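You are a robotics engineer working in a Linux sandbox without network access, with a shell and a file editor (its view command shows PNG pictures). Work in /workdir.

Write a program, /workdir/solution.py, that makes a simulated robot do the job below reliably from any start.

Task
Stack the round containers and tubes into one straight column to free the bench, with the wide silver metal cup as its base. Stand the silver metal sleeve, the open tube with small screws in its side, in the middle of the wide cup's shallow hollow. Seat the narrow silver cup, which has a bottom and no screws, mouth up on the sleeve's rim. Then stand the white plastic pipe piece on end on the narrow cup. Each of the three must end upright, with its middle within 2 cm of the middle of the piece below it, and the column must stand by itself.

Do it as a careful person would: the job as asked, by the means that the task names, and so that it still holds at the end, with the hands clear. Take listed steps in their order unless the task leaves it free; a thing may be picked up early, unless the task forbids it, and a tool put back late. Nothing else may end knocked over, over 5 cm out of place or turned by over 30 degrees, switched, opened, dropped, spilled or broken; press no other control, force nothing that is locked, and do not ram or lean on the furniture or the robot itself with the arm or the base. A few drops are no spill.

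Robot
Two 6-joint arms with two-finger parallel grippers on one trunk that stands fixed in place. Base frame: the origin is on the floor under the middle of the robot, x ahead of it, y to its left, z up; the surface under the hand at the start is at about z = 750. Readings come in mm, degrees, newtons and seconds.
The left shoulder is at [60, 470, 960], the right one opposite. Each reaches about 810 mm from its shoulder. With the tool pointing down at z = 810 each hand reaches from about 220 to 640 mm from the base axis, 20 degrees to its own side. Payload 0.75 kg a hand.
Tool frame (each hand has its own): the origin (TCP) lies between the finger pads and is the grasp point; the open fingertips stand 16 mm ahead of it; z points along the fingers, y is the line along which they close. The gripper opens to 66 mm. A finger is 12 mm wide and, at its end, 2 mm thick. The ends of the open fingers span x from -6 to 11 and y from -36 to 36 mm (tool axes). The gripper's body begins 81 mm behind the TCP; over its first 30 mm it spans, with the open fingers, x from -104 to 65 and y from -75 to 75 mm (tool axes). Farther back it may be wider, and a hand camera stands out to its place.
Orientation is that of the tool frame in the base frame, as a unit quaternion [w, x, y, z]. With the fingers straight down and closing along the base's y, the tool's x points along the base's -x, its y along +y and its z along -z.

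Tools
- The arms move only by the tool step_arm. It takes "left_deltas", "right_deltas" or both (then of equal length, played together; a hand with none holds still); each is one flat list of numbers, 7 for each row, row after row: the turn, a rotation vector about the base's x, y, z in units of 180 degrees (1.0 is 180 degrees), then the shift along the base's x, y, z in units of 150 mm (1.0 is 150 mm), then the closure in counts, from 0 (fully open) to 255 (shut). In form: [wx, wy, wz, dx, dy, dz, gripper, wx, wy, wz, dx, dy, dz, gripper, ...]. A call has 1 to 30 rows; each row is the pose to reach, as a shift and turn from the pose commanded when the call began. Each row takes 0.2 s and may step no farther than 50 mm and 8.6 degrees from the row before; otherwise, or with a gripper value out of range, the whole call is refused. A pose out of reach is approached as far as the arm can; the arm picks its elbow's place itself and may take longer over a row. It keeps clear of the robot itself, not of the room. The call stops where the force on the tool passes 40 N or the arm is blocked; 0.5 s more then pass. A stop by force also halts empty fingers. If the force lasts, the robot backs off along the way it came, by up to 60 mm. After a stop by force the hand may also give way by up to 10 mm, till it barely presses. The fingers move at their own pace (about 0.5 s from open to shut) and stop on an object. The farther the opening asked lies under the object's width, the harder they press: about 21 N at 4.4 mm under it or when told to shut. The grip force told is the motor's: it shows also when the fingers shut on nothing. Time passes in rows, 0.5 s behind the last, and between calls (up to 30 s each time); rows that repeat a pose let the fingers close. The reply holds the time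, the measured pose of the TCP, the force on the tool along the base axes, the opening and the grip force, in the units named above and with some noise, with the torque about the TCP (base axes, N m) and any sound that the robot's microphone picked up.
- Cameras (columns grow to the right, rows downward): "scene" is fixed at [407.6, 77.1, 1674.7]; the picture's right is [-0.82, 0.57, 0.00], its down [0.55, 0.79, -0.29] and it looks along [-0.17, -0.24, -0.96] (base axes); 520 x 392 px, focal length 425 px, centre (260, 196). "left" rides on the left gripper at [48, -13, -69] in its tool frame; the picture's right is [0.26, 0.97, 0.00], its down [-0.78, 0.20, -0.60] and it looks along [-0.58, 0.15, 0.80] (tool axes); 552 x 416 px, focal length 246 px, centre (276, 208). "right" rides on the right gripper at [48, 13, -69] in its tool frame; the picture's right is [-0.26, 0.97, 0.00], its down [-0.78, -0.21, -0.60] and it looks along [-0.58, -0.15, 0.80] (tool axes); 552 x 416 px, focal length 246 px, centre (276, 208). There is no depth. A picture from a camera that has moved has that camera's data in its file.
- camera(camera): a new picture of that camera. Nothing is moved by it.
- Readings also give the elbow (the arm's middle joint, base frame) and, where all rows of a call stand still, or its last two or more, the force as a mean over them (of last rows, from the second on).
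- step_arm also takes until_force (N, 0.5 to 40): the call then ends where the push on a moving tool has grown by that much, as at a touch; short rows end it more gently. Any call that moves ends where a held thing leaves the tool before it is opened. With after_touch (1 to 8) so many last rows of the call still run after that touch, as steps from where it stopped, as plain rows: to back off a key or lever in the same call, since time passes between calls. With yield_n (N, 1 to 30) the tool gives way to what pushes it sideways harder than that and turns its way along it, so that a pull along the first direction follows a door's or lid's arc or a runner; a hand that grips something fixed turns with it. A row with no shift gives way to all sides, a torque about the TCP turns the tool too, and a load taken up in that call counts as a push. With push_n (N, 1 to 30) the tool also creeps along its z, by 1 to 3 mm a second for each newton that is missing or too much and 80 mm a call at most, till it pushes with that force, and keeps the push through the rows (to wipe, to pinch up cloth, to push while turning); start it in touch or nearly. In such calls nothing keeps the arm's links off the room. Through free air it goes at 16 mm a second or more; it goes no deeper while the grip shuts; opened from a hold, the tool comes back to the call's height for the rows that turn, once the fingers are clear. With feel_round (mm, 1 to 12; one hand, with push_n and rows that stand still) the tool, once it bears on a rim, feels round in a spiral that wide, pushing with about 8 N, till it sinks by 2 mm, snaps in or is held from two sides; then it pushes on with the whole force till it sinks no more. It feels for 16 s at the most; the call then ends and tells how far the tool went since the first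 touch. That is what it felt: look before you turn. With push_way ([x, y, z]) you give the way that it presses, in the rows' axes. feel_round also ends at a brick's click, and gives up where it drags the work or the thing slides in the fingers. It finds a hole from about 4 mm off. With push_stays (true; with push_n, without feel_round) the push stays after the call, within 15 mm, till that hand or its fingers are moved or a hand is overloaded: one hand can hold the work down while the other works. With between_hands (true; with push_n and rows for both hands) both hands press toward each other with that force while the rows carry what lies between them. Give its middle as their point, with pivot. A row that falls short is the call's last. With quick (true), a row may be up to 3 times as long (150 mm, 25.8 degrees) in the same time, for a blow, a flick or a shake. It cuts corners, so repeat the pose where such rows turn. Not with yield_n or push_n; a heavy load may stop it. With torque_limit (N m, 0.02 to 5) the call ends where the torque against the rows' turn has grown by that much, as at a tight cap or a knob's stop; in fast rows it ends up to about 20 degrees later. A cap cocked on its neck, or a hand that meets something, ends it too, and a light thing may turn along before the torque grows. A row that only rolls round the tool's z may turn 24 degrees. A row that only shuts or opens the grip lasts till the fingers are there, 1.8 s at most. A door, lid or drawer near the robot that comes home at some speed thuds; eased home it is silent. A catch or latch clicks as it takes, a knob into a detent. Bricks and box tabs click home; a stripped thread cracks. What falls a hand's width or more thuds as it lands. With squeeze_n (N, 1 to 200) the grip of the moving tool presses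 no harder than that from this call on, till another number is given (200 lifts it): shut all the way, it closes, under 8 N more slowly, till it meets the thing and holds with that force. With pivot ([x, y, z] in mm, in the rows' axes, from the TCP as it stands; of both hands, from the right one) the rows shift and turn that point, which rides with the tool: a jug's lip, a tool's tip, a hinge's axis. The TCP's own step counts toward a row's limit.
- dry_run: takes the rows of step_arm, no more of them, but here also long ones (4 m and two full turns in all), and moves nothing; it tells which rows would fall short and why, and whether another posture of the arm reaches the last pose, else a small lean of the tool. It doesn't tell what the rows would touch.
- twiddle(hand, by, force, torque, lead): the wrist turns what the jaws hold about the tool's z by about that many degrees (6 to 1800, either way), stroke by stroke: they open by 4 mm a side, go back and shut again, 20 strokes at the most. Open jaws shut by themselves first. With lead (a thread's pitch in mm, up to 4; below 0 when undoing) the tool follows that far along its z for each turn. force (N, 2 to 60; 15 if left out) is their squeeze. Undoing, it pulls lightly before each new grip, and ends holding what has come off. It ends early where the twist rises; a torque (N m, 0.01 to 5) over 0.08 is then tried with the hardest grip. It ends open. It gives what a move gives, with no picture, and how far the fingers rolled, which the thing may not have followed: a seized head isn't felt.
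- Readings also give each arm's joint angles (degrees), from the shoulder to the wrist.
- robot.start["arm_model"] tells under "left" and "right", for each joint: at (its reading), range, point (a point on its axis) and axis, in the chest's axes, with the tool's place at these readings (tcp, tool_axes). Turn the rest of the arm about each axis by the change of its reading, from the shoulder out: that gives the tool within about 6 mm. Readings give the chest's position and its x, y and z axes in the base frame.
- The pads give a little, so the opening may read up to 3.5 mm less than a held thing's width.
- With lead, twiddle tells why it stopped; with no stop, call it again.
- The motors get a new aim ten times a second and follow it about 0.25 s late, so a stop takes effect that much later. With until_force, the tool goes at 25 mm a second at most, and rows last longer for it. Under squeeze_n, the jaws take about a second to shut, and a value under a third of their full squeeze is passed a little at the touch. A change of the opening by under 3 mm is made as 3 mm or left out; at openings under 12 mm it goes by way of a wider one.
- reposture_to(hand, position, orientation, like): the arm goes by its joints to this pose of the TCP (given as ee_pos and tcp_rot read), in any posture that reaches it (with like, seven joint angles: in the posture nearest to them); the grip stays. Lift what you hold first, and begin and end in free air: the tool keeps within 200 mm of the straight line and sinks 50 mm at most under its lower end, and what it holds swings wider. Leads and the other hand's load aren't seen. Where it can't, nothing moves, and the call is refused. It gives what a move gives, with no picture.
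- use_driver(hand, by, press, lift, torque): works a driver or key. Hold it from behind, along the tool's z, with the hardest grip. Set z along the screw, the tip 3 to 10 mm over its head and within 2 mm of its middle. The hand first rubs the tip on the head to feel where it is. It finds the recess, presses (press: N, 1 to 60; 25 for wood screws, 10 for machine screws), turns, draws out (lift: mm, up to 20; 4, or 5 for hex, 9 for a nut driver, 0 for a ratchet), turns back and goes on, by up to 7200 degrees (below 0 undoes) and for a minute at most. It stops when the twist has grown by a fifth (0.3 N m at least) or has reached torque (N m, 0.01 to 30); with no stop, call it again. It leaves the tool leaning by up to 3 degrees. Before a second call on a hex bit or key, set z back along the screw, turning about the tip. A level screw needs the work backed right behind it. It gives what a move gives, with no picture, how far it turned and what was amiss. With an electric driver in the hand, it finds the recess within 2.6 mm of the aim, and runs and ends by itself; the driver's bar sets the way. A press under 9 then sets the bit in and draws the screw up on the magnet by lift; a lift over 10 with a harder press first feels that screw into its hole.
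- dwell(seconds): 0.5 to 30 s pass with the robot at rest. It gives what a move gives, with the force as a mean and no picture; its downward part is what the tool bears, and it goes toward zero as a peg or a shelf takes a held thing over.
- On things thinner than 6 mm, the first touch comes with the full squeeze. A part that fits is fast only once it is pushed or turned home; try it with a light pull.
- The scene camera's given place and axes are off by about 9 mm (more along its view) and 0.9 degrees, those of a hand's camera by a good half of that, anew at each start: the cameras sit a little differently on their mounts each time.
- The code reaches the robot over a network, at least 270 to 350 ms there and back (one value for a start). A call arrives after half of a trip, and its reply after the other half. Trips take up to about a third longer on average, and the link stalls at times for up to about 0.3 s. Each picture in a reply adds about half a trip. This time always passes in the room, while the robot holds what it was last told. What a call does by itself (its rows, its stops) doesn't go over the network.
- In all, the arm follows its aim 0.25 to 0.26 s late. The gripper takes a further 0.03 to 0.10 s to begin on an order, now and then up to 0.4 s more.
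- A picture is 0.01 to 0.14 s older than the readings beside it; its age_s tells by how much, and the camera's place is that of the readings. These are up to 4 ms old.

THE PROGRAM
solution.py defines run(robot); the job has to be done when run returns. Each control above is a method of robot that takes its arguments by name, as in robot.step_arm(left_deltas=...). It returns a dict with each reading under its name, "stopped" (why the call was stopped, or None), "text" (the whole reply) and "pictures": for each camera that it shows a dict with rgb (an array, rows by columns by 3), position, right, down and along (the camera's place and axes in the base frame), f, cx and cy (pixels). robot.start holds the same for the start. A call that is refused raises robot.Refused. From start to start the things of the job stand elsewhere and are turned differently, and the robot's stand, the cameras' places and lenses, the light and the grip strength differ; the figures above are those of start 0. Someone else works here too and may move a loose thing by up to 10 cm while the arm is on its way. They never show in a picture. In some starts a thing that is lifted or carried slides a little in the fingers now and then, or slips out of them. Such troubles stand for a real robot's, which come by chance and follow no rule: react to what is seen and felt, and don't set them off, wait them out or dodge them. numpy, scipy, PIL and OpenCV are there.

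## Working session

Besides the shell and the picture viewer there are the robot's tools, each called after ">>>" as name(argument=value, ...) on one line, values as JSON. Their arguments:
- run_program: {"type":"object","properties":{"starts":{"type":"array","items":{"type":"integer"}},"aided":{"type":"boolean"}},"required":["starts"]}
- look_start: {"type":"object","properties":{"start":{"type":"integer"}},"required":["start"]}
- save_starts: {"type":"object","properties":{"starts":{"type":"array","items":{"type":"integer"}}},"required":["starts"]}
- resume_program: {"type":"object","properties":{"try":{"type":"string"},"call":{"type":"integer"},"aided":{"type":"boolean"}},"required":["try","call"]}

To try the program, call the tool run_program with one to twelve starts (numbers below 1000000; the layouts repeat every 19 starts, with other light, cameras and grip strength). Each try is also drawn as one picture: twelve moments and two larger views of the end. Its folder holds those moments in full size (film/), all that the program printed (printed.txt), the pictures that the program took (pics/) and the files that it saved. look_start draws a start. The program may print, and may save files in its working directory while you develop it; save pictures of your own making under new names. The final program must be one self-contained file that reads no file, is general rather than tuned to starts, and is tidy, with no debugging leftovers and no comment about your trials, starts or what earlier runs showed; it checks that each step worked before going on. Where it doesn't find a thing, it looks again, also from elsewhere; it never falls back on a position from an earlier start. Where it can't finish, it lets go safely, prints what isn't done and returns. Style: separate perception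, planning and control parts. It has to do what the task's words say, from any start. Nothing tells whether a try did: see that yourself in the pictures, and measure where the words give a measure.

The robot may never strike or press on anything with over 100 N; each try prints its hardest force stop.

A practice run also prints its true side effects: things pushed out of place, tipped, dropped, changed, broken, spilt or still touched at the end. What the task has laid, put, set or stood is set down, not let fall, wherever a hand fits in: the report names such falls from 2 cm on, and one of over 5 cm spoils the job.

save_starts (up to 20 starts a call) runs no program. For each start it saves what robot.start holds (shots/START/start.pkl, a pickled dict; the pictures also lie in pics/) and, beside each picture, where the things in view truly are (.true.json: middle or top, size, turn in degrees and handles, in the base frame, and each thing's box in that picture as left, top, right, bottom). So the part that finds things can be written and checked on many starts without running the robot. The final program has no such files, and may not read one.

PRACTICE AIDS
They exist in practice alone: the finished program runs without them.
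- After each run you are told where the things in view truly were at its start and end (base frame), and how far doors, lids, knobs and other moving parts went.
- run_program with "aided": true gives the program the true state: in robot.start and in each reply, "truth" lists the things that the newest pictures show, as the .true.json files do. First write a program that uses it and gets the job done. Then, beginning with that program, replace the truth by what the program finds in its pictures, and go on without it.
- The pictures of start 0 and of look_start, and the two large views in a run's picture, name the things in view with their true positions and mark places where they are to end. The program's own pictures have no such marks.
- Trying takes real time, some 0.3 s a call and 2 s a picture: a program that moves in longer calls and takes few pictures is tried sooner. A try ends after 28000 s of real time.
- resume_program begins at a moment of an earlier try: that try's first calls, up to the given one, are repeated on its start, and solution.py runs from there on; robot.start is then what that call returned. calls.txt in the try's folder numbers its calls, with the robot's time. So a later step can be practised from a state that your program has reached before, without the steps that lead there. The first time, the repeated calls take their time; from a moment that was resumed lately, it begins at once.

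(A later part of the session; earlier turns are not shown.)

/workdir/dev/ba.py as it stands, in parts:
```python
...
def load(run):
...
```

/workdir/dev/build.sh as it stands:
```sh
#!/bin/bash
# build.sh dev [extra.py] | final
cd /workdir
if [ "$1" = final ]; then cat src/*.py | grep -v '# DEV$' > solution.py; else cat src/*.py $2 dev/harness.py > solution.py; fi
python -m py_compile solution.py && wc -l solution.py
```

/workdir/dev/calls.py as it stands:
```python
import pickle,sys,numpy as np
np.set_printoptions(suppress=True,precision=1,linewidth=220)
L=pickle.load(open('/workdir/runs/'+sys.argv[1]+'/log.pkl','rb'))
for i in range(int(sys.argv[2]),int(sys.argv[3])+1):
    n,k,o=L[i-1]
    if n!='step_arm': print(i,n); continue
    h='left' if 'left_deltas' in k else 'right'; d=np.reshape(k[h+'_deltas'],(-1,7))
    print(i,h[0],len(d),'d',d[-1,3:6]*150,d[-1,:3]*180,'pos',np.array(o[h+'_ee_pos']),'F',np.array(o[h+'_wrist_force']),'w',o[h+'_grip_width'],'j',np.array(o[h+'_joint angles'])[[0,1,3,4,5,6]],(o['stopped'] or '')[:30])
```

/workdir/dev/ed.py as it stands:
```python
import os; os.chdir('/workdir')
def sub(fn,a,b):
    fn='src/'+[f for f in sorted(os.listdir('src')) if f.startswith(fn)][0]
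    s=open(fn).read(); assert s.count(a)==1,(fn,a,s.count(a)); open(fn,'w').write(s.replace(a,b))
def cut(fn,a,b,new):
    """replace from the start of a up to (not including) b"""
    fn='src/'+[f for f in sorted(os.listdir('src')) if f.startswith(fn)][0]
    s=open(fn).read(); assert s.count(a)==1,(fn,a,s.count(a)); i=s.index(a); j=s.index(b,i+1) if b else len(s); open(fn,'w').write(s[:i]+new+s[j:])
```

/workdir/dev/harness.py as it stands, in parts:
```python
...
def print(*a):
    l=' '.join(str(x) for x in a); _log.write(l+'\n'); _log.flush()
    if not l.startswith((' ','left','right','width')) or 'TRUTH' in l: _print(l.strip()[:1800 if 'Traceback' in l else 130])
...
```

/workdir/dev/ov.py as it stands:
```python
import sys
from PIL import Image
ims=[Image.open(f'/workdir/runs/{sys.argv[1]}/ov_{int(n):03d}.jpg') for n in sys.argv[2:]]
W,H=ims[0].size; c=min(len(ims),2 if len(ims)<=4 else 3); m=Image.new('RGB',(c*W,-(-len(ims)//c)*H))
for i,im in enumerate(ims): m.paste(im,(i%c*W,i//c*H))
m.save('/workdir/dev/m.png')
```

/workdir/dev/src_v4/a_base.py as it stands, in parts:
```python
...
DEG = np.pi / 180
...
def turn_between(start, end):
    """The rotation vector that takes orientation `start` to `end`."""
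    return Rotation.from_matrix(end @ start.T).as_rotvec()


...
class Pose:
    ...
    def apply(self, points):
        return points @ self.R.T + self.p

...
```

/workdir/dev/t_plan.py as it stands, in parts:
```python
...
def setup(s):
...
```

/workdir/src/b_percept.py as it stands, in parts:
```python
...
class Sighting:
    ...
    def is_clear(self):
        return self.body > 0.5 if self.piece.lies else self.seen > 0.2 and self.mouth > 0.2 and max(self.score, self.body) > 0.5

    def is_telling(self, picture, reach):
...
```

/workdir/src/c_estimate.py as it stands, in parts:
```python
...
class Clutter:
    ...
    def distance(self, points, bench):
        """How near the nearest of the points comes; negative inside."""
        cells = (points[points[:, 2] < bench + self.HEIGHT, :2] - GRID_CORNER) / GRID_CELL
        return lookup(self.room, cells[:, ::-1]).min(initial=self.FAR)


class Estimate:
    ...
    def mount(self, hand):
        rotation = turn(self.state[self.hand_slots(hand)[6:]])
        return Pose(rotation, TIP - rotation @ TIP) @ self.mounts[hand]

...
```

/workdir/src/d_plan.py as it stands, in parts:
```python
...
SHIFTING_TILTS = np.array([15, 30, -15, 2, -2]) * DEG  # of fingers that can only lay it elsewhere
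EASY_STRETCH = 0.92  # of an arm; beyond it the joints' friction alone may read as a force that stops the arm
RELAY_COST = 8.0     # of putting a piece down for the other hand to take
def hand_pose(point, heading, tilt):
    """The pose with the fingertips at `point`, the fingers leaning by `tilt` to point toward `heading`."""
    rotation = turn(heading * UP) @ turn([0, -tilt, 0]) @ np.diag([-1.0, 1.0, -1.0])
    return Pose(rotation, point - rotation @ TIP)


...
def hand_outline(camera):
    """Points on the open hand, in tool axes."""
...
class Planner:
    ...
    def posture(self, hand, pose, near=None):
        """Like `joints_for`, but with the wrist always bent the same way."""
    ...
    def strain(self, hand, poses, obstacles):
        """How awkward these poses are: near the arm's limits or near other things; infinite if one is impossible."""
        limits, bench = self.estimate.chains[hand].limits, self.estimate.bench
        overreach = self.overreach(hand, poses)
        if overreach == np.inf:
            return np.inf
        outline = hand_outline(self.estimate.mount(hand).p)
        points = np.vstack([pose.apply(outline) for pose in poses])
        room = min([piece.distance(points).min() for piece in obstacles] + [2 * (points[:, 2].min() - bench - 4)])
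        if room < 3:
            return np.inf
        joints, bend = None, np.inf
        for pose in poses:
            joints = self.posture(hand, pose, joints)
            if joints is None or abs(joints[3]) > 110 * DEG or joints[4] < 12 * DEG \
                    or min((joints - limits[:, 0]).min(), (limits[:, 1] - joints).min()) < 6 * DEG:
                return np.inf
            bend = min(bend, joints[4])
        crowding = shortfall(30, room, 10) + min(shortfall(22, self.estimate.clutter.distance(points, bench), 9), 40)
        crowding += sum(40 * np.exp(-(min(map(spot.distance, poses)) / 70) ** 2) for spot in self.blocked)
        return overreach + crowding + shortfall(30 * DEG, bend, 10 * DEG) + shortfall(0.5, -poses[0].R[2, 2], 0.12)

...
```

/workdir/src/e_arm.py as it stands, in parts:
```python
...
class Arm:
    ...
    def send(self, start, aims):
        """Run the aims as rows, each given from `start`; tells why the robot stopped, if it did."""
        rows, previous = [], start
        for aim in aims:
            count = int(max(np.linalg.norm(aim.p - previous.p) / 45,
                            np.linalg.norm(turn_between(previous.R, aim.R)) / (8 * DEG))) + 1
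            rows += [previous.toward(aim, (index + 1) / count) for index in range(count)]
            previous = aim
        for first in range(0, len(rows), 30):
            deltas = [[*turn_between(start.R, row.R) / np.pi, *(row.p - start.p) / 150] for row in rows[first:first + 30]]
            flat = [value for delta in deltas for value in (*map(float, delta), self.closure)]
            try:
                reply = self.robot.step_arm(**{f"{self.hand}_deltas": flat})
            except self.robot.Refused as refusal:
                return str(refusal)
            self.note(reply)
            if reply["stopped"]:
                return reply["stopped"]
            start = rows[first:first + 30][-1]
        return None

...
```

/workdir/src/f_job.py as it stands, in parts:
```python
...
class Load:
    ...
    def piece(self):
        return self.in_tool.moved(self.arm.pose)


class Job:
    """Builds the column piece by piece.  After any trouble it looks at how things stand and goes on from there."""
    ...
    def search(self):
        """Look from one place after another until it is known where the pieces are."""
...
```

View /workdir/runs/021_start1/film.png

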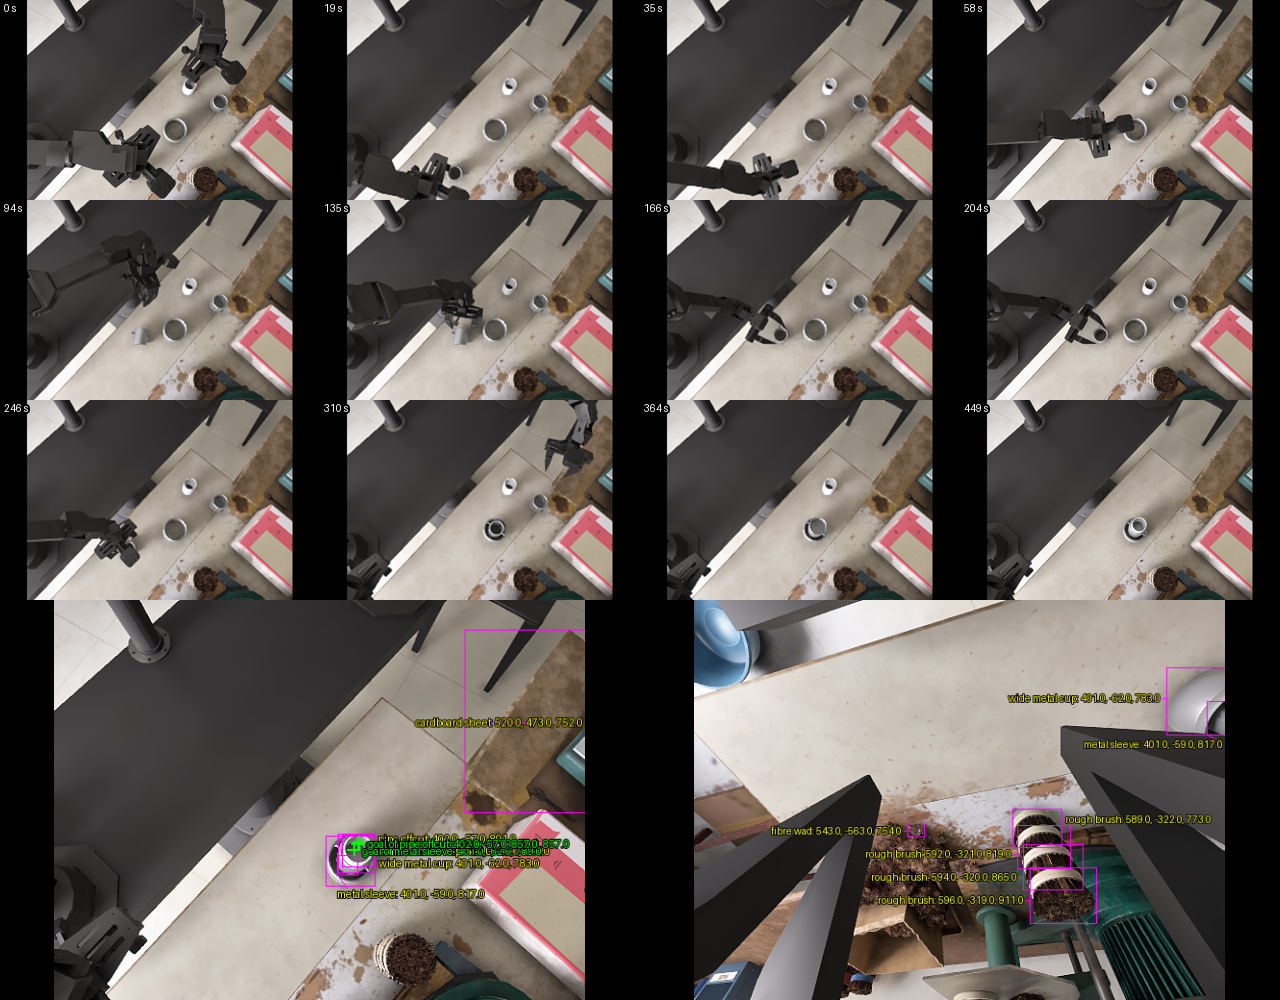

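```bash
cd /workdir && grep -vE "settle" runs/021_start1/log.txt | awk '/Looking again: the right arm/{f=1} f' | head -75 | cut -c1-190
```

```text
Looking again: the right arm was stopped (stopped in row 11 (right hand): the held thing left the tool; the commanded pose is now the measured one).
   [32] identify narrow cup d=498 [465.14 131.92 801.56] [0.   0.01 1.  ] m1.00 b0.74 seen0.76 ('off', array([  1.04, -13.39,  -0.44]))
   [32] identify wide cup d=348 [398.54 -70.25 814.09] [-0.  0.  1.] m0.94 b0.66 seen1.00 ('off', array([-2.43, -8.26, -1.91]))
      absorb narrow cup True [-2.64 -3.14 -0.93] [-0.68  0.24] chi2 1.3 -> [468.03 135.38 802.37]
      absorb wide cup True [ 0.01 -1.57 -0.88] [ 0.18 -0.2 ] chi2 2.6 -> [400.33 -66.46 815.83]
   [33] find_fallen sleeve d=325 [ 328.76 -198.13  777.42] [ 0.53 -0.85  0.03] m0.00 b0.85 seen0.00 ('off', array([-2.66, -2.85, -1.43]))
   [33] find_fallen sleeve d=325 [ 328.81 -197.85  777.1 ] [ 0.54 -0.84  0.02] m0.00 b0.85 seen0.00 ('off', array([-2.78, -2.67, -1.45]))
   [33] find_fallen sleeve d=318 [ 306.04 -210.75  777.62] [ 0.51 -0.86 -0.01] m0.00 b0.39 seen0.00 ('off', array([-24.79, -15.1 ,   0.02]))
   [33] find_fallen sleeve d=394 [190.63  57.45 778.77] [-0.02 -1.    0.  ] m0.02 b0.34 seen0.67 ('off', array([-123.71,  257.44,    0.72]))
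   [33] find_fallen sleeve d=483 [ 490.8  -446.81  776.64] [-0.16  0.99 -0.03] m0.15 b0.27 seen1.00 ('off', array([ 180.68, -308.41,   -0.53]))
   [33] find_fallen sleeve d=313 [ 276.57 -159.1   776.43] [-0.58  0.81 -0.04] m0.00 b0.27 seen0.00 ('off', array([-20.47, -15.33,  -0.41]))
   [33] find_fallen sleeve d=311 [ 279.52 -153.52  780.45] [-0.37  0.93 -0.03] m0.00 b0.24 seen0.00 ('off', array([-23.87, -13.25,   3.42]))
   [33] find_fallen sleeve d=530 [ 507.71 -511.59  776.09] [ 0.36 -0.93  0.06] m0.00 b0.22 seen0.00 ('off', array([ 181.57, -313.72,   -3.7 ]))
      absorb sleeve True [-0.   -0.   -0.41] [-1.33 -0.83] chi2 1.2 -> [ 328.19 -197.76  777.86]
   ends -2.911853679940207
   [35] identify wide cup d=217 [398.7  -65.82 817.11] [-0.01  0.01  1.  ] m0.76 b0.85 seen0.58 ('off', array([-1.99, -4.11,  1.12]))
      absorb wide cup True [-1.7   0.59  1.26] [-0.51 -0.53] chi2 2.8 -> [399.83 -66.66 816.02]
   [35] fit sleeve d=217 slack 14.8 top [ 295.87 -147.82  776.68] shift [ 0.52 -2.65 -1.34] axis [-30.85  48.28  -0.49] m0.50 b0.81 seen1.00
      absorb sleeve True [ 0.52 -2.65 -1.34] [-0.39 -0.3 ] chi2 1.8 -> [ 294.75 -146.48  778.2 ]
   ends 4.658094141962511
   [38] identify wide cup d=241 [398.92 -65.3  813.92] [0.01 0.01 1.  ] m0.72 b0.81 seen1.00 ('off', array([-2.25, -3.53, -2.08]))
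      absorb wide cup True [-0.47  0.89 -2.28] [-0.4  0.3] chi2 4.4 -> [399.57 -66.18 816.51]
   [38] fit sleeve d=237 slack 4.0 top [ 294.95 -145.26  777.06] shift [ 0.11  1.03 -1.45] axis [-29.92  48.85  -1.26] m0.90 b0.70 seen1.00
      absorb sleeve True [ 0.11  1.03 -1.45] [-1.1  -0.62] chi2 9.3 -> [ 295.14 -145.37  778.95]
   ends 6.224019129218108
right -29.999999999999996 0.0 False 0.7923162044663137 None 0.0
   [40] fit sleeve d=154 slack 4.0 top [ 296.22 -145.56  778.32] shift [ 1.08 -0.19 -0.63] axis [-29.96  48.82  -1.3 ] m0.97 b0.65 seen1.00
      absorb sleeve True [ 1.08 -0.19 -0.63] [-1.1  -0.68] chi2 8.1 -> [ 294.97 -145.56  778.6 ]
   ends 7.7081025007732755
right -29.999999999999996 0.0 False 0.7923116444040568 None 0.0
   [43] fit sleeve d=129 slack 4.0 top [ 295.11 -145.56  778.27] shift [ 0.14  0.   -0.33] axis [-29.81  48.92  -1.24] m0.94 b0.66 seen1.00
      absorb sleeve True [ 0.14  0.   -0.33] [-1.08 -0.61] chi2 6.1 -> [ 294.85 -145.61  778.44]
   ends 8.818111518055256
   [48] fit sleeve d=113 slack 4.0 top [ 294.97 -145.56  778.5 ] shift [0.12 0.05 0.06] axis [-29.78  48.94  -0.89] m0.89 b0.59 seen1.00
      absorb sleeve True [0.12 0.05 0.06] [-0.78 -0.44] chi2 3.4 -> [ 294.8  -145.61  778.33]
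   ends 10.18046810021437
   [54] fit sleeve d=75 slack 4.0 top [ 295.12 -146.64  779.  ] shift [ 0.32 -1.03  0.66] axis [-30.04  48.79   0.01] m0.00 b0.83 seen0.00
      absorb sleeve True [ 0.32 -1.02  0.66] [0.   0.02] chi2 6.0 -> [ 294.91 -145.52  778.75]
   ends 10.392884017678195
width 55.4 held [-2.12 -0.    3.92] [-0.86  0.   -0.51]
   seat [ 310.89 -172.11  750.75] 9.925257229599781 0.0
   [59] fit sleeve d=76 slack 1.5 top [ 310.43 -172.57  840.44] shift [-0.31 -0.01  0.29] axis [ 0.74  1.38 57.27] m0.00 b0.81 seen0.00
   [59] fit sleeve d=76 slack 1.5 top [ 310.86 -172.62  840.16] shift [-0.6  -0.17  0.93] axis [ 1.51  1.28 57.26] m0.00 b0.78 seen0.00
   [59] fit sleeve d=75 slack 1.5 top [ 310.34 -172.57  840.5 ] shift [0.34 0.12 0.33] axis [ 0.59  1.39 57.28] m0.00 b0.81 seen0.00
   [59] fit sleeve d=77 slack 1.5 top [ 311.67 -172.9   839.69] shift [-0.51 -0.57  0.62] axis [ 2.85  0.84 57.22] m0.00 b0.68 seen0.00
   [59] fit sleeve d=75 slack 1.5 top [ 310.02 -172.55  840.7 ] shift [ 0.75  0.25 -0.38] axis [ 0.03  1.45 57.28] m0.00 b0.81 seen0.00
   [64] fit sleeve d=75 slack 1.5 top [ 311.61 -170.26  814.63] shift [ 0.06  0.06 -0.04] axis [-0.14  0.04 57.3 ] m0.00 b0.82 seen0.00
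   [64] fit sleeve d=75 slack 1.5 top [ 311.61 -170.26  814.63] shift [ 0.06  0.06 -0.04] axis [-0.14  0.04 57.3 ] m0.00 b0.82 seen0.00
   [64] fit sleeve d=76 slack 1.5 top [ 311.96 -170.28  814.42] shift [-1.07 -0.22  0.64] axis [ 0.48 -0.01 57.29] m0.00 b0.82 seen0.00
   [64] fit sleeve d=75 slack 1.5 top [ 311.31 -170.26  814.8 ] shift [1.25 0.33 0.74] axis [-0.63  0.08 57.29] m0.00 b0.81 seen0.00
   [64] fit sleeve d=76 slack 1.5 top [ 312.57 -170.51  813.09] shift [-1.2  -0.59  0.94] axis [ 1.62 -0.41 57.27] m0.00 b0.73 seen0.00
   lower [0.55 1.84 1.67] [ 0.48 -0.01] [-4.4 -7.4  6.6]
   [66] fit sleeve d=75 slack 1.5 top [ 310.27 -171.18  812.89] shift [-0.37  0.02 -0.56] axis [-0.73 -0.2  57.29] m0.00 b0.83 seen0.00
   [66] fit sleeve d=75 slack 1.5 top [ 310.31 -171.19  812.84] shift [-0.33  0.01  0.15] axis [-0.63 -0.22 57.29] m0.00 b0.83 seen0.00
   [66] fit sleeve d=76 slack 1.5 top [ 310.72 -171.25  813.38] shift [-0.66 -0.18  0.84] axis [ 0.11 -0.33 57.29] m0.00 b0.80 seen0.00
   [66] fit sleeve d=75 slack 1.5 top [ 309.9  -171.15  813.13] shift [ 0.74  0.31 -0.46] axis [-1.39 -0.1  57.28] m0.00 b0.83 seen0.00
   [66] fit sleeve d=77 slack 1.5 top [ 311.58 -171.45  812.94] shift [-1.28 -0.65  1.29] axis [ 1.49 -0.68 57.27] m0.00 b0.74 seen0.00
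   lower [0.17 1.14 0.14] [-0.73 -0.2 ] [3.2 3.9 7.1]
   [70] fit sleeve d=80 slack 10.0 top [ 311.26 -171.    812.48] shift [ 0.2  -0.03 -0.27] axis [ 0.33  0.4  57.29] m0.00 b0.81 seen0.00
   [70] fit sleeve d=80 slack 12.0 top [ 311.26 -171.    812.48] shift [ 0.2  -0.03 -0.27] axis [ 0.33  0.4  57.29] m0.00 b0.81 seen0.00
Looking again: the sleeve is not where it was.
   [74] identify sleeve d=864 [ 321.4  -185.96  806.33] [-0.  0.  1.] m1.03 b0.73 seen1.00 ('off', array([  7.53, -21.08,  -5.67]))
   [76] fit wide cup d=204 slack 4.0 top [402.83 -68.05 814.95] shift [ 2.66 -1.2  -1.8 ] axis [-1.6   0.17 57.27] m0.00 b0.32 seen0.00
   [76] fit wide cup d=203 slack 12.0 top [402.44 -70.02 814.91] shift [ 2.27 -3.17 -1.84] axis [-0.33 -0.09 57.29] m0.00 b0.36 seen0.00
Looking again: the wide cup is not where it was.
   [80] identify wide cup d=869 [408.15 -83.86 802.89] [-0.01 -0.01  1.  ] m0.94 b0.73 seen1.00 ('off', array([  7.35, -21.67, -13.11]))
   [82] fit wide cup d=197 slack 40.9 top [395.44 -71.01 816.73] shift [-12.71  12.84  -0.02] axis [ 0.02  0.4  57.29] m0.00 b0.10 seen0.00
   [82] fit wide cup d=197 slack 40.9 top [395.44 -71.01 816.73] shift [-12.71  12.84  -0.02] axis [ 0.02  0.4  57.29] m0.00 b0.10 seen0.00
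Looking again: the wide cup is not where it was.
   [86] identify wide cup d=869 [408.11 -83.81 802.67] [-0.01 -0.    1.  ] m0.94 b0.72 seen1.00 ('off', array([  7.31, -21.66, -13.33]))
   [88] fit wide cup d=200 slack 40.9 top [397.78 -69.92 816.35] shift [-10.33  13.89  -0.4 ] axis [ 0.28 -0.33 57.29] m0.00 b0.16 seen0.00
   [88] fit wide cup d=200 slack 40.9 top [397.78 -69.92 816.35] shift [-10.33  13.89  -0.4 ] axis [ 0.28 -0.33 57.29] m0.00 b0.16 seen0.00
Looking again: the wide cup is not where it was.
   [92] identify wide cup d=869 [408.13 -83.79 802.62] [-0.01 -0.01  1.  ] m0.94 b0.72 seen1.00 ('off', array([  7.31, -21.62, -13.38]))
   [94] identify wide cup d=222 [401.55 -65.03 818.97] [-0.01 -0.    1.  ] m0.97 b0.82 seen1.00 ('off', array([ 0.74, -2.9 ,  2.97]))
```

```bash
cd /workdir && python dev/calls.py 021_start1 55 94 | cut -c1-200; python dev/ov.py 021_start1 70 76 82 88
```

```text
55 r 3 d [0. 0. 0.] [0. 0. 0.] pos [ 294.2 -130.1  778.6] F [-1.3 -0.8  5.7] w 55.4 j [ 68.4  38.4  95.7 -30.9  64.7 -39.7] 
56 r 6 d [ 3.5  8.6 47.3] [ 2.4 -1.  -0.2] pos [ 294.  -129.1  806.6] F [-0.4 -1.8 -9.9] w 55.4 j [ 68.4  34.8  95.5 -29.9  67.6 -41.8] 
57 r 30 d [ -7.7 -18.2  24.6] [ 77.3 -40.1 -62.6] pos [ 289.4 -142.6  839.5] F [  0.3  11.7 -10. ] w 55.4 j [ 79.1  24.3 126.3 -83.5  55.4 110.6] 
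58 r 13 d [ -2.3  -8.2 -10.2] [27.5  5.  -4.3] pos [ 287.9 -149.3  831.2] F [  0.6  10.3 -11.8] w 55.4 j [  76.3   21.8  135.7 -104.    48.6  153.1] 
59 camera
60 r 7 d [ -0.3  -4.3 -31.4] [-0.3 -0.1 -0. ] pos [ 288.4 -151.7  808.6] F [1.1 0.6 4.6] w 55.4 j [  76.1   26.6  135.9 -109.1   50.4  161.2] 
61 r 2 d [-1.6 10.3 10.1] [1.7 0.  0.6] pos [ 285.4 -149.3  807. ] F [ -1.4  -0.6 -11.2] w 55.4 j [  76.4   26.7  135.9 -109.2   49.7  161. ] 
62 r 2 d [ 3.7 -1.8  3.6] [ 0.3 -0.8 -0.8] pos [ 286.9 -149.4  809.3] F [-1.9 -0.8 -9.3] w 55.4 j [  76.4   26.6  135.8 -109.1   50.3  161. ] 
63 r 5 d [ -1.1  -3.3 -18.5] [-1.4  0.5  0.2] pos [ 287.8 -148.8  803.9] F [-4.4 -7.4  6.6] w 55.4 j [  76.2   27.8  135.5 -110.2   50.5  162.2] 
64 camera
65 r 3 d [-4.  -6.4 -6. ] [-0.8 -0.2  0.1] pos [ 286.7 -149.5  802.2] F [3.2 3.9 7.1] w 55.4 j [  76.6   28.4  135.6 -110.4   51.5  163.4] 
66 camera
67 r 3 d [0. 0. 0.] [0. 0. 0.] pos [ 285.9 -151.2  800.6] F [2.1 3.8 2.8] w 66.0 j [  76.7   28.7  135.9 -110.5   51.6  163.9] 
68 r 9 d [-28.5  -3.3  27.3] [ 1.4 -0.5 -0. ] pos [ 282.9 -152.2  801.9] F [  3.8   8.2 -11.1] w 66.0 j [  77.3   28.3  136.1 -109.5   51.7  163.4] 
69 r 5 d [-42.2  -9.4  24.7] [ 0.2 -0.1  0.1] pos [ 282.8 -152.4  802. ] F [  2.2   8.5 -11.2] w 66.0 j [  77.3   28.2  136.2 -109.5   51.7  163.4] 
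70 camera
71 r 9 d [-29.6  -6.5  17.2] [ 0.1 -0.1  0.1] pos [ 282.6 -152.7  802.2] F [  2.7   6.5 -10.6] w 66.0 j [  77.4   28.2  136.2 -109.5   51.7  163.4] 
72 r 5 d [-42.2  -9.4  24.7] [ 0.2 -0.1  0.1] pos [ 282.5 -152.7  802.2] F [  3.1   5.5 -10.7] w 66.0 j [  77.4   28.2  136.3 -109.5   51.7  163.4] 
73 camera
74 camera
75 r 21 d [ 99.6  88.6 170.2] [-22.2  39.5  14.7] pos [ 282.6 -153.1  803.8] F [  1.6   5.8 -11.7] w 66.0 j [  77.4   27.9  136.3 -109.3   51.8  163. ] 
76 camera
77 r 9 d [-31.5  -6.8  25. ] [ 0.9 -0.2  0.3] pos [ 282.5 -153.2  804.2] F [  3.1   5.3 -10.4] w 66.0 j [  77.4   27.8  136.4 -109.3   51.8  163. ] 
78 r 5 d [-42.3  -9.3  24.6] [ 0.2 -0.1  0.1] pos [ 282.5 -153.1  804. ] F [  1.    4.1 -10.1] w 66.0 j [  77.4   27.8  136.4 -109.3   51.8  163. ] 
79 camera
80 camera
81 r 21 d [108.2  72.4 168.5] [-21.8  39.9  13.5] pos [ 282.5 -153.1  804.5] F [ 1.3  2.6 -8.8] w 66.0 j [  77.5   27.7  136.5 -109.2   51.8  163. ] 
82 camera
83 r 9 d [-32.4 -11.1  14.5] [-0.7  0.1  0.3] pos [ 282.2 -153.   805.2] F [ 0.6  2.4 -7.7] w 66.0 j [  77.5   27.6  136.5 -109.2   51.8  163. ] 
84 r 5 d [-42.3  -9.4  24.5] [ 0.2 -0.1  0.1] pos [ 282.2 -153.   805.4] F [ 1.2  3.2 -7.8] w 66.0 j [  77.5   27.6  136.5 -109.2   51.8  163. ] 
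85 camera
86 camera
87 r 21 d [108.6  72.5 167. ] [-22.   40.   13.5] pos [ 282.4 -152.9  805.7] F [ 0.7  2.3 -7.5] w 66.0 j [  77.5   27.5  136.5 -109.2   51.8  163. ] 
88 camera
89 r 9 d [-31.5  -7.   24.9] [ 0.9 -0.2  0.3] pos [ 282.4 -152.8  806.1] F [ 0.1  1.8 -5.8] w 66.0 j [  77.5   27.4  136.5 -109.2   51.8  163. ] 
90 r 5 d [-42.3  -9.4  24.5] [ 0.2 -0.1  0.1] pos [ 282.4 -152.8  806.2] F [ 1.   1.1 -6.1] w 66.0 j [  77.5   27.4  136.5 -109.2   51.8  163. ] 
91 camera
92 camera
93 r 21 d [108.6  72.3 166.3] [-22.   40.   13.6] pos [388.8 -80.1 974.1] F [-12.2 -13.9  -4.8] w 66.0 j [52.7 23.2 75.2 -7.7 70.3 23.3] 
94 camera
```

```bash
cd /workdir && python - <<'EOF'
import pickle
L=pickle.load(open('runs/021_start1/log.pkl','rb'))
for i in (58,63,68,69,75,93):
    print(i,'\n'.join(l for l in L[i-1][2]['text'].split('\n') if not l.startswith(('left_','right_','chest','clock')))[:700], L[i-1][2]['clock'], L[i-1][2]['right_elbow'])
st=pickle.load(open('shots/1/start.pkl','rb')); print(st['arm_model']['right']['range'], st['chest position'])
import glob,collections,re
C=collections.Counter()
for f in glob.glob('runs/0[12]*/log.pkl'):
    for n,k,o in pickle.load(open(f,'rb')):
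        for l in o['text'].split('\n'):
            if not l.startswith(('left_','right_','chest','clock')): C[re.sub(r'-?[\d.]+','#',l)[:150]]+=1
for k,v in C.most_common(20): print(v,k)
EOF
```

```text
58 right joints allow a turn about the tool's z of: [20.0, -40.0] 151.9 [98.9, -308.0, 1216.0]
63 right joints allow a turn about the tool's z of: [10.0, 0.0] 159.6 [106.0, -283.1, 1198.2]
68 right hand out of reach, approached as far as the arm can: row 3 (row 3: the arm would meet the robot's body; short by 7.0 mm and 0.0 degrees)
right joints allow a turn about the tool's z of: [0.0, -10.0] 165.6 [102.9, -279.9, 1196.1]
69 right hand out of reach, approached as far as the arm can: row 1 (row 1: the arm would meet the robot's body; short by 8.0 mm and 0.0 degrees)
right joints allow a turn about the tool's z of: [0.0, -10.0] 166.7 [102.9, -279.9, 1196.1]
75 right hand out of reach, approached as far as the arm can: row 1 (row 1: the arm would meet the robot's body; short by 11.0 mm and 1.0 degrees)
right joints allow a turn about the tool's z of: [0.0, -10.0] 174.3 [102.0, -281.1, 1197.0]
93 right joints allow a turn about the tool's z of: [150.0, -190.0] 209.6 [165.0, -332.2, 1212.0]
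[[-175.0, 175.0], [-104.0, 70.0], [0.0, 0.0], [2.0, 178.0], [-175.0, 175.0], [-105.0, 126.0], [-175.0, 175.0]] [0.1, -0.2, 960.1]
2512 left joints allow a turn about the tool's z of: [#, #]
2008 taken
1922 right joints allow a turn about the tool's z of: [#, #]
214 stops so far: #, the hardest at # N
33 stopped in row # (left hand): the force on the tool passed its limit at # N (the readings are from after the stop); the commanded pose is now the meas
19 right hand out of reach, approached as far as the arm can: row # (row #: the arm would meet the robot's body; short by # mm and # degrees)
15 stopped in row # (right hand): the force on the tool passed its limit at # N (the readings are from after the stop); the commanded pose is now the mea
6 stopped in row # (right hand): the held thing left the tool; the commanded pose is now the measured one
5 stopped in row # (left hand): the held thing left the tool; the commanded pose is now the measured one
```

```bash
cd /workdir && cat > dev/x_body.py <<'EOF'

def _work2(self):
    import re
    out=[]
    for hand,side in (('right',-1),):
        arm=self.arms[hand]; start=arm.pose
        for tilt,h,y,z in product((0,30,45,62,-30),(0,40,80),(60,-100,-260),(790,900,1020)):
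            rows=[hand_pose(np.array([x,y*-side,z],float),h*DEG*-side,tilt*DEG) for x in np.arange(400,105,-10)]
            flat=[v for r in rows for v in (*map(float,turn_between(start.R,r.R)/np.pi),*map(float,(r.p-start.p)/150),0)]
            try: t=self.robot.r.dry_run(**{hand+'_deltas':flat})['text']
            except self.robot.Refused as e: t='REFUSED '+str(e)
            out.append((hand,tilt,h,y,z,t))
    _pk.dump(out,open('body.pkl','wb')); print(out[0][-1]); print(out[100][-1])
Job.work=_work2; Job.finish=lambda self:None
EOF
dev/build.sh dev dev/x_body.py
```

```text
2035 solution.py
```

>>> run_program(starts=[1], aided=true)

```text
start 1: the program ran to its end; ended at 54 s after 135 calls; force stops 0; side effects: none; picture: runs/022_start1/film.png
truly, at the start (base frame, mm): metal sleeve middle [392.0, -281.0, 781.0], turned -166.0 degrees; wide metal cup middle [401.0, -62.0, 783.0], turned 145.0 degrees; narrow metal cup middle [464.0, 145.0, 776.0], turned -173.0 degrees; pipe offcut middle [329.0, 115.0, 787.0], turned 43.0 degrees; front set screw middle [383.0, -247.0, 790.0], turned to 0.0 degrees (shut 0.0, open 360.0); rough brush middle [596.0, -319.0, 911.0], turned 60.0 degrees; trimmed brush middle [586.0, -134.0, 869.0], turned 21.0 degrees; rough brush middle [594.0, -320.0, 865.0], turned 10.0 degrees; trimmed brush middle [585.0, -135.0, 835.0], turned -16.0 degrees; rough brush middle [592.0, -321.0, 819.0], turned -40.0 degrees; trimmed brush middle [586.0, -137.0, 801.0], turned -53.0 degrees; trimmed brush middle [585.0, -138.0, 767.0], turned -90.0 degrees; rough brush middle [589.0, -322.0, 773.0], turned -90.0 degrees
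truly, at the end (base frame, mm): metal sleeve middle [392.0, -281.0, 781.0], turned -166.0 degrees; wide metal cup middle [401.0, -62.0, 783.0], turned 145.0 degrees; narrow metal cup middle [464.0, 145.0, 776.0], turned -173.0 degrees; pipe offcut middle [329.0, 115.0, 787.0], turned 43.0 degrees; front set screw middle [383.0, -247.0, 790.0], turned to 0.0 degrees (shut 0.0, open 360.0); rough brush middle [596.0, -319.0, 911.0], turned 60.0 degrees; trimmed brush middle [586.0, -134.0, 869.0], turned 21.0 degrees; rough brush middle [594.0, -320.0, 865.0], turned 10.0 degrees; trimmed brush middle [585.0, -135.0, 835.0], turned -16.0 degrees; rough brush middle [592.0, -321.0, 819.0], turned -40.0 degrees; trimmed brush middle [586.0, -137.0, 801.0], turned -53.0 degrees; trimmed brush middle [585.0, -138.0, 767.0], turned -90.0 degrees; rough brush middle [589.0, -322.0, 773.0], turned -90.0 degrees
truly, parts that move: front set screw turns from 0 (shut) to 360 (open) degrees: 0 at the start, 0 to 0 on the way, 0 at the end
calls 0 clock 0 cpu 1
```

```bash
cd /workdir && python - <<'EOF'
import pickle
O=pickle.load(open('runs/022_start1/body.pkl','rb'))
for i in (0,30,82,85,112): print(O[i][:5],O[i][5][:500],'\n')
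EOF
```

```text
('right', 0, 0, 60, 790) right hand would fall short: row 1, 2, 3, 4, 5, 6, 7, 8, 9, 10, 11, 12, 13, 14, 15, 16, 17, 18, 19, 20, 21, 22, 23, 24, 25, 26, 27, 28, 29, 30 (row 1: joint 2 at its end (1 is at the shoulder); short by 39.0 mm and 0.0 degrees; no clear posture reaches the last pose from here) 

('right', 30, 0, -100, 790) right hand would fall short: row 20, 21, 22, 23, 24, 25, 26, 27, 28, 29, 30 (row 20: the arm would meet the robot's body; short by 12.0 mm and 0.0 degrees; no clear posture reaches the last pose from here) 

('right', 62, 0, 60, 900) every row is in reach 

('right', 62, 0, -100, 900) right hand would fall short: row 30 (row 30: the arm would meet the robot's body; short by 11.0 mm and 0.0 degrees; no clear posture reaches the last pose from here; it does with the tool turned by [-7.0, 0.0, -13.0] degrees about the base axes) 

('right', -30, 0, -100, 900) every row is in reach 
```

```bash
cd /workdir && cat > /tmp/q.py <<'EOF'
exec(open('/workdir/dev/t_plan.py').read().split("if __name__")[0])
import re
E,_,_=setup(1); P=Planner(E); ch=E.chains['right']; print('wrist in tool',ch.wrist,'shoulder',ch.shoulder)
O=pickle.load(open('/workdir/runs/022_start1/body.pkl','rb')); out=hand_outline(E.mount('right').p)
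for hand,tilt,h,y,z,t in O:
    m=re.search(r'\(row (\d+): ([^;]*);',t)
    if m and 'body' in m.group(2):
        x=400-10*(int(m.group(1))-1); p=hand_pose(np.array([x,y,z],float),h*DEG,tilt*DEG); Q=p.apply(out); j=P.posture(hand,p)
        print(tilt,h,y,z,'x',x,'wrist',p.apply(ch.wrist).round(),'minx',Q[Q[:,0].argmin()].round(),None if j is None else (j/DEG).round())
import collections
print(collections.Counter((re.search(r'\(row (\d+): ([^;]*);',o[5]) or [0,0,'ok'])[2] for o in O))
EOF
python /tmp/q.py
```

```text
wrist in tool [  -0.08   -0.08 -199.81] shoulder [  60.1 -470.2  960.1]
0 0 -100 790 x 180 wrist [ 184. -100. 1006.] minx [ 117. -109.  895.] [ 72.  23. 110.   0.  46.  71.]
0 0 -260 790 x 180 wrist [ 184. -260. 1006.] minx [ 117. -269.  895.] [ 60.   4. 143.   0.  34.  59.]
0 40 -100 790 x 210 wrist [ 213.  -98. 1006.] minx [115. -82. 887.] [ 68.  25. 107.   0.  48.  28.]
0 40 -260 790 x 210 wrist [ 213. -258. 1006.] minx [ 115. -242.  887.] [ 54.   6. 139.   0.  35.  14.]
0 80 -100 790 x 220 wrist [ 221.  -96. 1006.] minx [ 135. -147.  887.] [ 67.  25. 106.  -0.  48. -13.]
0 80 -260 790 x 220 wrist [ 221. -256. 1006.] minx [ 135. -307.  887.] [ 53.   7. 138.  -0.  35. -27.]
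30 0 60 790 x 210 wrist [105.  60. 979.] minx [ 42.  10. 989.] [ 85.  49.  68. -33.  65. 100.]
30 0 -100 790 x 210 wrist [ 105. -100.  979.] minx [  42. -150.  989.] [ 83.  25. 115. -44.  45. 116.]
30 0 -260 790 x 210 wrist [ 105. -260.  979.] minx [  42. -310.  989.] [ 78.   6. 150. -62.  34. 133.]
30 40 60 790 x 240 wrist [160.  -7. 979.] minx [ 79. -10. 989.] [ 78.  38.  88. -34.  33.  63.]
30 40 -100 790 x 240 wrist [ 160. -167.  979.] minx [  79. -170.  989.] [ 72.  18. 128. -63.  17.  90.]
30 80 60 790 x 230 wrist [212. -43. 979.] minx [136. -42. 869.] [ 70.  35.  94.  13.  21. -21.]
30 80 -100 790 x 230 wrist [ 212. -203.  979.] minx [ 136. -202.  869.] [ 60.  17. 130.  65.  11. -82.]
30 80 -260 790 x 230 wrist [ 212. -363.  979.] minx [ 136. -362.  869.] [  35.    3.  155.   91.   21. -132.]
45 0 60 790 x 280 wrist [130.  60. 945.] minx [ 66.  10. 938.] [ 82.  53.  67. -51.  64. 108.]
45 0 -100 790 x 280 wrist [ 130. -100.  945.] minx [  66. -150.  938.] [ 79.  30. 114. -66.  49. 131.]
45 0 -260 790 x 280 wrist [ 130. -260.  945.] minx [  66. -310.  938.] [ 72.  16. 148. -91.  42. 157.]
45 0 -260 900 x 130 wrist [ -20. -260. 1055.] minx [ -84. -310. 1048.] [111.  -9. 144. -44.  71. 135.]
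45 0 -260 1020 x 130 wrist [ -20. -260. 1175.] minx [ -84. -310. 1168.] [111. -23. 129. -41.  92. 116.]
45 40 60 790 x 270 wrist [155. -36. 945.] minx [ 74. -39. 938.] [ 78.  38.  97. -77.  26. 104.]
45 40 -100 790 x 270 wrist [ 155. -196.  945.] minx [  74. -199.  938.] [  71.   21.  134. -125.   26.  151.]
45 40 -260 1020 x 130 wrist [  15. -356. 1175.] minx [ -66. -359. 1168.] [112. -46. 143. -45.  72.  82.]
45 80 60 790 x 240 wrist [214. -88. 945.] minx [143. -58. 836.] [  68.   34.  105.  116.    9. -125.]
45 80 -100 790 x 240 wrist [ 214. -248.  945.] minx [ 143. -218.  836.] [  55.   20.  138.  138.   26. -159.]
45 80 -260 790 x 240 wrist [ 214. -408.  945.] minx [ 143. -378.  836.] [  22.   12.  159.  114.   41. -168.]
62 0 60 790 x 290 wrist [101.  60. 895.] minx [ 42.  10. 869.] [ 86.  58.  67. -69.  71. 120.]
62 0 -100 790 x 290 wrist [ 101. -100.  895.] minx [  42. -150.  869.] [ 84.  38. 114. -81.  63. 148.]
62 0 -100 900 x 110 wrist [ -79. -100. 1005.] minx [-138. -150.  979.] [111.  24. 109. -56.  85. 137.]
62 0 -100 1020 x 110 wrist [ -79. -100. 1125.] minx [-138. -150. 1099.] [111.  12. 101. -56.  96. 120.]
62 0 -260 790 x 290 wrist [ 101. -260.  895.] minx [  42. -310.  869.] [ 79.  29. 148. -99.  61. 176.]
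62 0 -260 900 x 170 wrist [ -19. -260. 1005.] minx [ -78. -310.  979.] [111.   1. 147. -58.  76. 149.]
62 0 -260 1020 x 170 wrist [ -19. -260. 1125.] minx [ -78. -310. 1099.] [111. -19. 137. -56.  93. 124.]
62 40 60 790 x 290 wrist [145. -61. 895.] minx [ 68. -61. 869.] [  78.   42.  103. -119.   39.  146.]
62 40 -100 790 x 290 wrist [ 145. -221.  895.] minx [  68. -221.  869.] [  71.   30.  138. -145.   52.  173.]
62 40 -100 900 x 110 wrist [ -35. -221. 1005.] minx [-112. -221.  979.] [111.   7. 138. -88.  57. 140.]
62 40 -100 1020 x 110 wrist [ -35. -221. 1125.] minx [-112. -221. 1099.] [111. -11. 129. -72.  61. 109.]
62 40 -260 1020 x 170 wrist [  25. -381. 1125.] minx [ -52. -381. 1099.] [111. -51. 155. -65.  67.  94.]
62 80 60 790 x 260 wrist [ 227. -126.  895.] minx [162. -66. 795.] [  64.   39.  112.  155.   34. -166.]
62 80 -100 790 x 260 wrist [ 227. -286.  895.] minx [ 162. -226.  795.] [  48.   30.  141.  145.   54. -174.]
-30 0 -100 790 x 180 wrist [ 291. -100.  975.] minx [ 165. -109.  891.] [58. 33. 99. 27. 67. 43.]
-30 0 -260 790 x 180 wrist [ 291. -260.  975.] minx [ 165. -269.  891.] [ 42.  18. 129.  23.  58.  25.]
-30 40 -260 790 x 200 wrist [ 285. -189.  975.] minx [ 148. -205.  905.] [ 51.  24. 118.   6.  68.   8.]
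-30 80 -100 790 x 220 wrist [239.   9. 975.] minx [145. -91. 905.] [70. 45. 76. -5. 89. -9.]
-30 80 -260 790 x 220 wrist [ 239. -151.  975.] minx [ 145. -251.  905.] [ 61.  24. 117. -10.  68. -13.]
Counter({'ok': 46, "the arm would meet the robot's body": 44, 'the arm is stretched': 10, 'joint 5 at its end (1 is at the shoulder)': 10, 'the arm would meet the other arm': 8, "the arm can't take that pose from this posture": 7, 'joint 2 at its end (1 is at the shoulder)': 5, 'joint 4, 6 at its end (1 is at the shoulder)': 3, 'joint 6 at its end (1 is at the shoulder)': 1, 'joint 3 at its end (1 is at the shoulder)': 1})
```

```bash
cd /workdir && cat > /tmp/q.py <<'EOF'
exec(open('/workdir/dev/t_plan.py').read().split("if __name__")[0])
import re
E,_,_=setup(1); P=Planner(E)
O=pickle.load(open('/workdir/runs/022_start1/body.pkl','rb')); out=hand_outline(E.mount('right').p)
for X0,Z0 in ((150,895),(160,900),(165,910)):
    r=[];extra=[]
    for hand,tilt,h,y,z,t in O:
        m=re.search(r'\(row (\d+): ([^;]*);',t)
        pred=next((x for x in range(400,100,-5) if (lambda Q:((Q[:,0]<X0)&(Q[:,2]<Z0)).any())(hand_pose(np.array([x,y,z],float),h*DEG,tilt*DEG).apply(out))),None)
        if m and 'body' in m.group(2) and z==790: r.append((pred or 0)-(400-10*(int(m.group(1))-1)))
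        elif not m and pred: extra.append((tilt,h,z,pred))
    print(X0,Z0,r,sorted(set(extra)))
EOF
python /tmp/q.py
```

```text
150 895 [30, 30, 35, 35, 10, 10, 55, 55, 55, 45, 45, 10, 10, 10, 20, 20, 20, 30, 30, 5, 5, 5, 105, 105, 105, 80, 80, -15, -15, -20, -20, -15, 0, 0] [(45, 0, 900, 155), (45, 40, 900, 175), (45, 80, 900, 185), (62, 0, 900, 270), (62, 40, 900, 285)]
160 900 [40, 40, 45, 45, 20, 20, 65, 65, 65, 55, 55, 20, 20, 20, 30, 30, 30, 40, 40, 15, 15, 15, 110, 110, 110, 90, 90, -5, -5, -10, -10, -5, 10, 10] [(-30, 0, 900, 150), (-30, 40, 900, 175), (-30, 80, 900, 190), (30, 0, 900, 165), (30, 40, 900, 185), (30, 80, 900, 195), (45, 0, 900, 165), (45, 40, 900, 185), (45, 80, 900, 195), (62, 0, 900, 280), (62, 40, 900, 295)]
165 910 [45, 45, 50, 50, 25, 25, 70, 70, 70, 60, 60, 25, 25, 25, 70, 70, 70, 65, 65, 20, 20, 20, 110, 110, 110, 95, 95, 0, 0, -5, -5, 15, 15, 15] [(-30, 0, 900, 170), (-30, 40, 900, 190), (-30, 80, 900, 200), (0, 0, 900, 170), (0, 40, 900, 190), (0, 80, 900, 200), (30, 0, 900, 180), (30, 40, 900, 205), (30, 80, 900, 210), (45, 0, 900, 180), (45, 40, 900, 205), (45, 80, 900, 210), (62, 0, 900, 305), (62, 40, 900, 320)]
```

```bash
cd /workdir && cat > /tmp/q.py <<'EOF'
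exec(open('/workdir/dev/t_plan.py').read().split("if __name__")[0])
import re
E,_,_=setup(1); P=Planner(E)
O=pickle.load(open('/workdir/runs/022_start1/body.pkl','rb')); out=hand_outline(E.mount('right').p)
D={}
for hand,tilt,h,y,z,t in O:
    m=re.search(r'\(row (\d+): ([^;]*);',t)
    if m and 'body' in m.group(2) and z==790: D[tilt,h]=(hand_pose(np.array([0,0,z],float),h*DEG,tilt*DEG).apply(out),400-10*(int(m.group(1))-1))
res=[]
for X0 in range(130,200,5):
  for Z0 in range(830,920,5):
    r=np.array([X0-Q[Q[:,2]<Z0,0].min()-x for Q,x in D.values()]); res.append((np.abs(r).mean(),r.min(),X0,Z0,r.round()))
print(list(D))
for r in sorted(res,key=lambda r:r[0])[:4]: print(r)
for r in sorted([r for r in res if r[1]>=0],key=lambda r:r[0])[:4]: print(r)
EOF
python /tmp/q.py
```

```text
[(0, 0), (0, 40), (0, 80), (30, 0), (30, 40), (30, 80), (45, 0), (45, 40), (45, 80), (62, 0), (62, 40), (62, 80), (-30, 0), (-30, 40), (-30, 80)]
(np.float64(15.49120493161257), np.float64(-8.678014552373611), 165, 835, array([-1., -3., -4., 50., 20., -3.,  4., 29., 18., 43., 36.,  3., -9., -6., -2.]))
(np.float64(15.496629861061791), np.float64(-13.678014552373611), 160, 835, array([ -6.,  -8.,  -9.,  45.,  15.,  -8.,  -1.,  24.,  13.,  38.,  31.,  -2., -14., -11.,  -7.]))
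(np.float64(15.740672867077201), np.float64(-8.678014552373611), 165, 830, array([-1., -3., -4., 50., 20., -3.,  4., 29., 18., 43., 36.,  3., -9., -6., -6.]))
(np.float64(15.746097796526422), np.float64(-13.678014552373611), 160, 830, array([ -6.,  -8.,  -9.,  45.,  15.,  -8.,  -1.,  24.,  13.,  38.,  31.,  -2., -14., -11., -11.]))
(np.float64(21.505170209289282), np.float64(1.321985447626389), 175, 830, array([ 9.,  7.,  6., 60., 30.,  7., 14., 39., 28., 53., 46., 13.,  1.,  4.,  4.]))
(np.float64(21.754638144753912), np.float64(1.321985447626389), 175, 835, array([ 9.,  7.,  6., 60., 30.,  7., 14., 39., 28., 53., 46., 13.,  1.,  4.,  8.]))
(np.float64(25.726999607037104), np.float64(1.321985447626389), 175, 840, array([12., 14., 13., 60., 30., 16., 28., 55., 32., 53., 46., 13.,  1.,  4.,  8.]))
(np.float64(26.505170209289272), np.float64(6.321985447626389), 180, 830, array([14., 12., 11., 65., 35., 12., 19., 44., 33., 58., 51., 18.,  6.,  9.,  9.]))
```

```bash
cd /workdir && cat > /tmp/e.py <<'EOF'
exec(open('/workdir/dev/ed.py').read())
sub('b','''        return self.body > 0.5 if self.piece.lies else self.seen > 0.2 and self.mouth > 0.2 and max(self.score, self.body) > 0.5
''','''        if self.piece.lies or self.seen < 0.2:
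            return self.body > (0.5 if self.piece.lies else 0.65)
        return self.mouth > 0.2 and max(self.score, self.body) > 0.5
''')
sub('d','''EASY_STRETCH = 0.92''','''ROBOT_STAND = np.array([160.0, 830.0])  # x of the front and z of the top of the robot's own stand
EASY_STRETCH = 0.92''')
sub('d','''        room = min([piece.distance(points).min() for piece in obstacles] + [2 * (points[:, 2].min() - bench - 4)])
''','''        room = min(2 * (points[:, 2].min() - bench - 4), (points[:, ::2] - ROBOT_STAND).max(axis=1).min(),
                   *(piece.distance(points).min() for piece in obstacles))
''')
sub('e','''            if reply["stopped"]:
                return reply["stopped"]
''','''            if reply["stopped"] or "out of reach" in reply["text"]:
                return reply["stopped"] or "out of reach"
''')
EOF
python /tmp/e.py && dev/build.sh dev dev/x_topple.py && cat > dev/sum.py <<'EOF'
import sys,glob,re,collections
for d in sorted(glob.glob('/workdir/runs/%s_*'%sys.argv[1]),key=lambda d:int(d.split('start')[1])):
    L=[l.strip() for l in open(d+'/log.txt') if l.startswith(('Looking','Not done','calls','While','Trace'))]
    print(d.split('/')[-1],L[-1],[re.sub(r'\(stopped in row.*?hand\): ','(',l.replace('Looking again: ',''))[:60] for l in L[:-1]][:int(sys.argv[2]) if len(sys.argv)>2 else 8])
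EOF
```

```text
2044 solution.py
```

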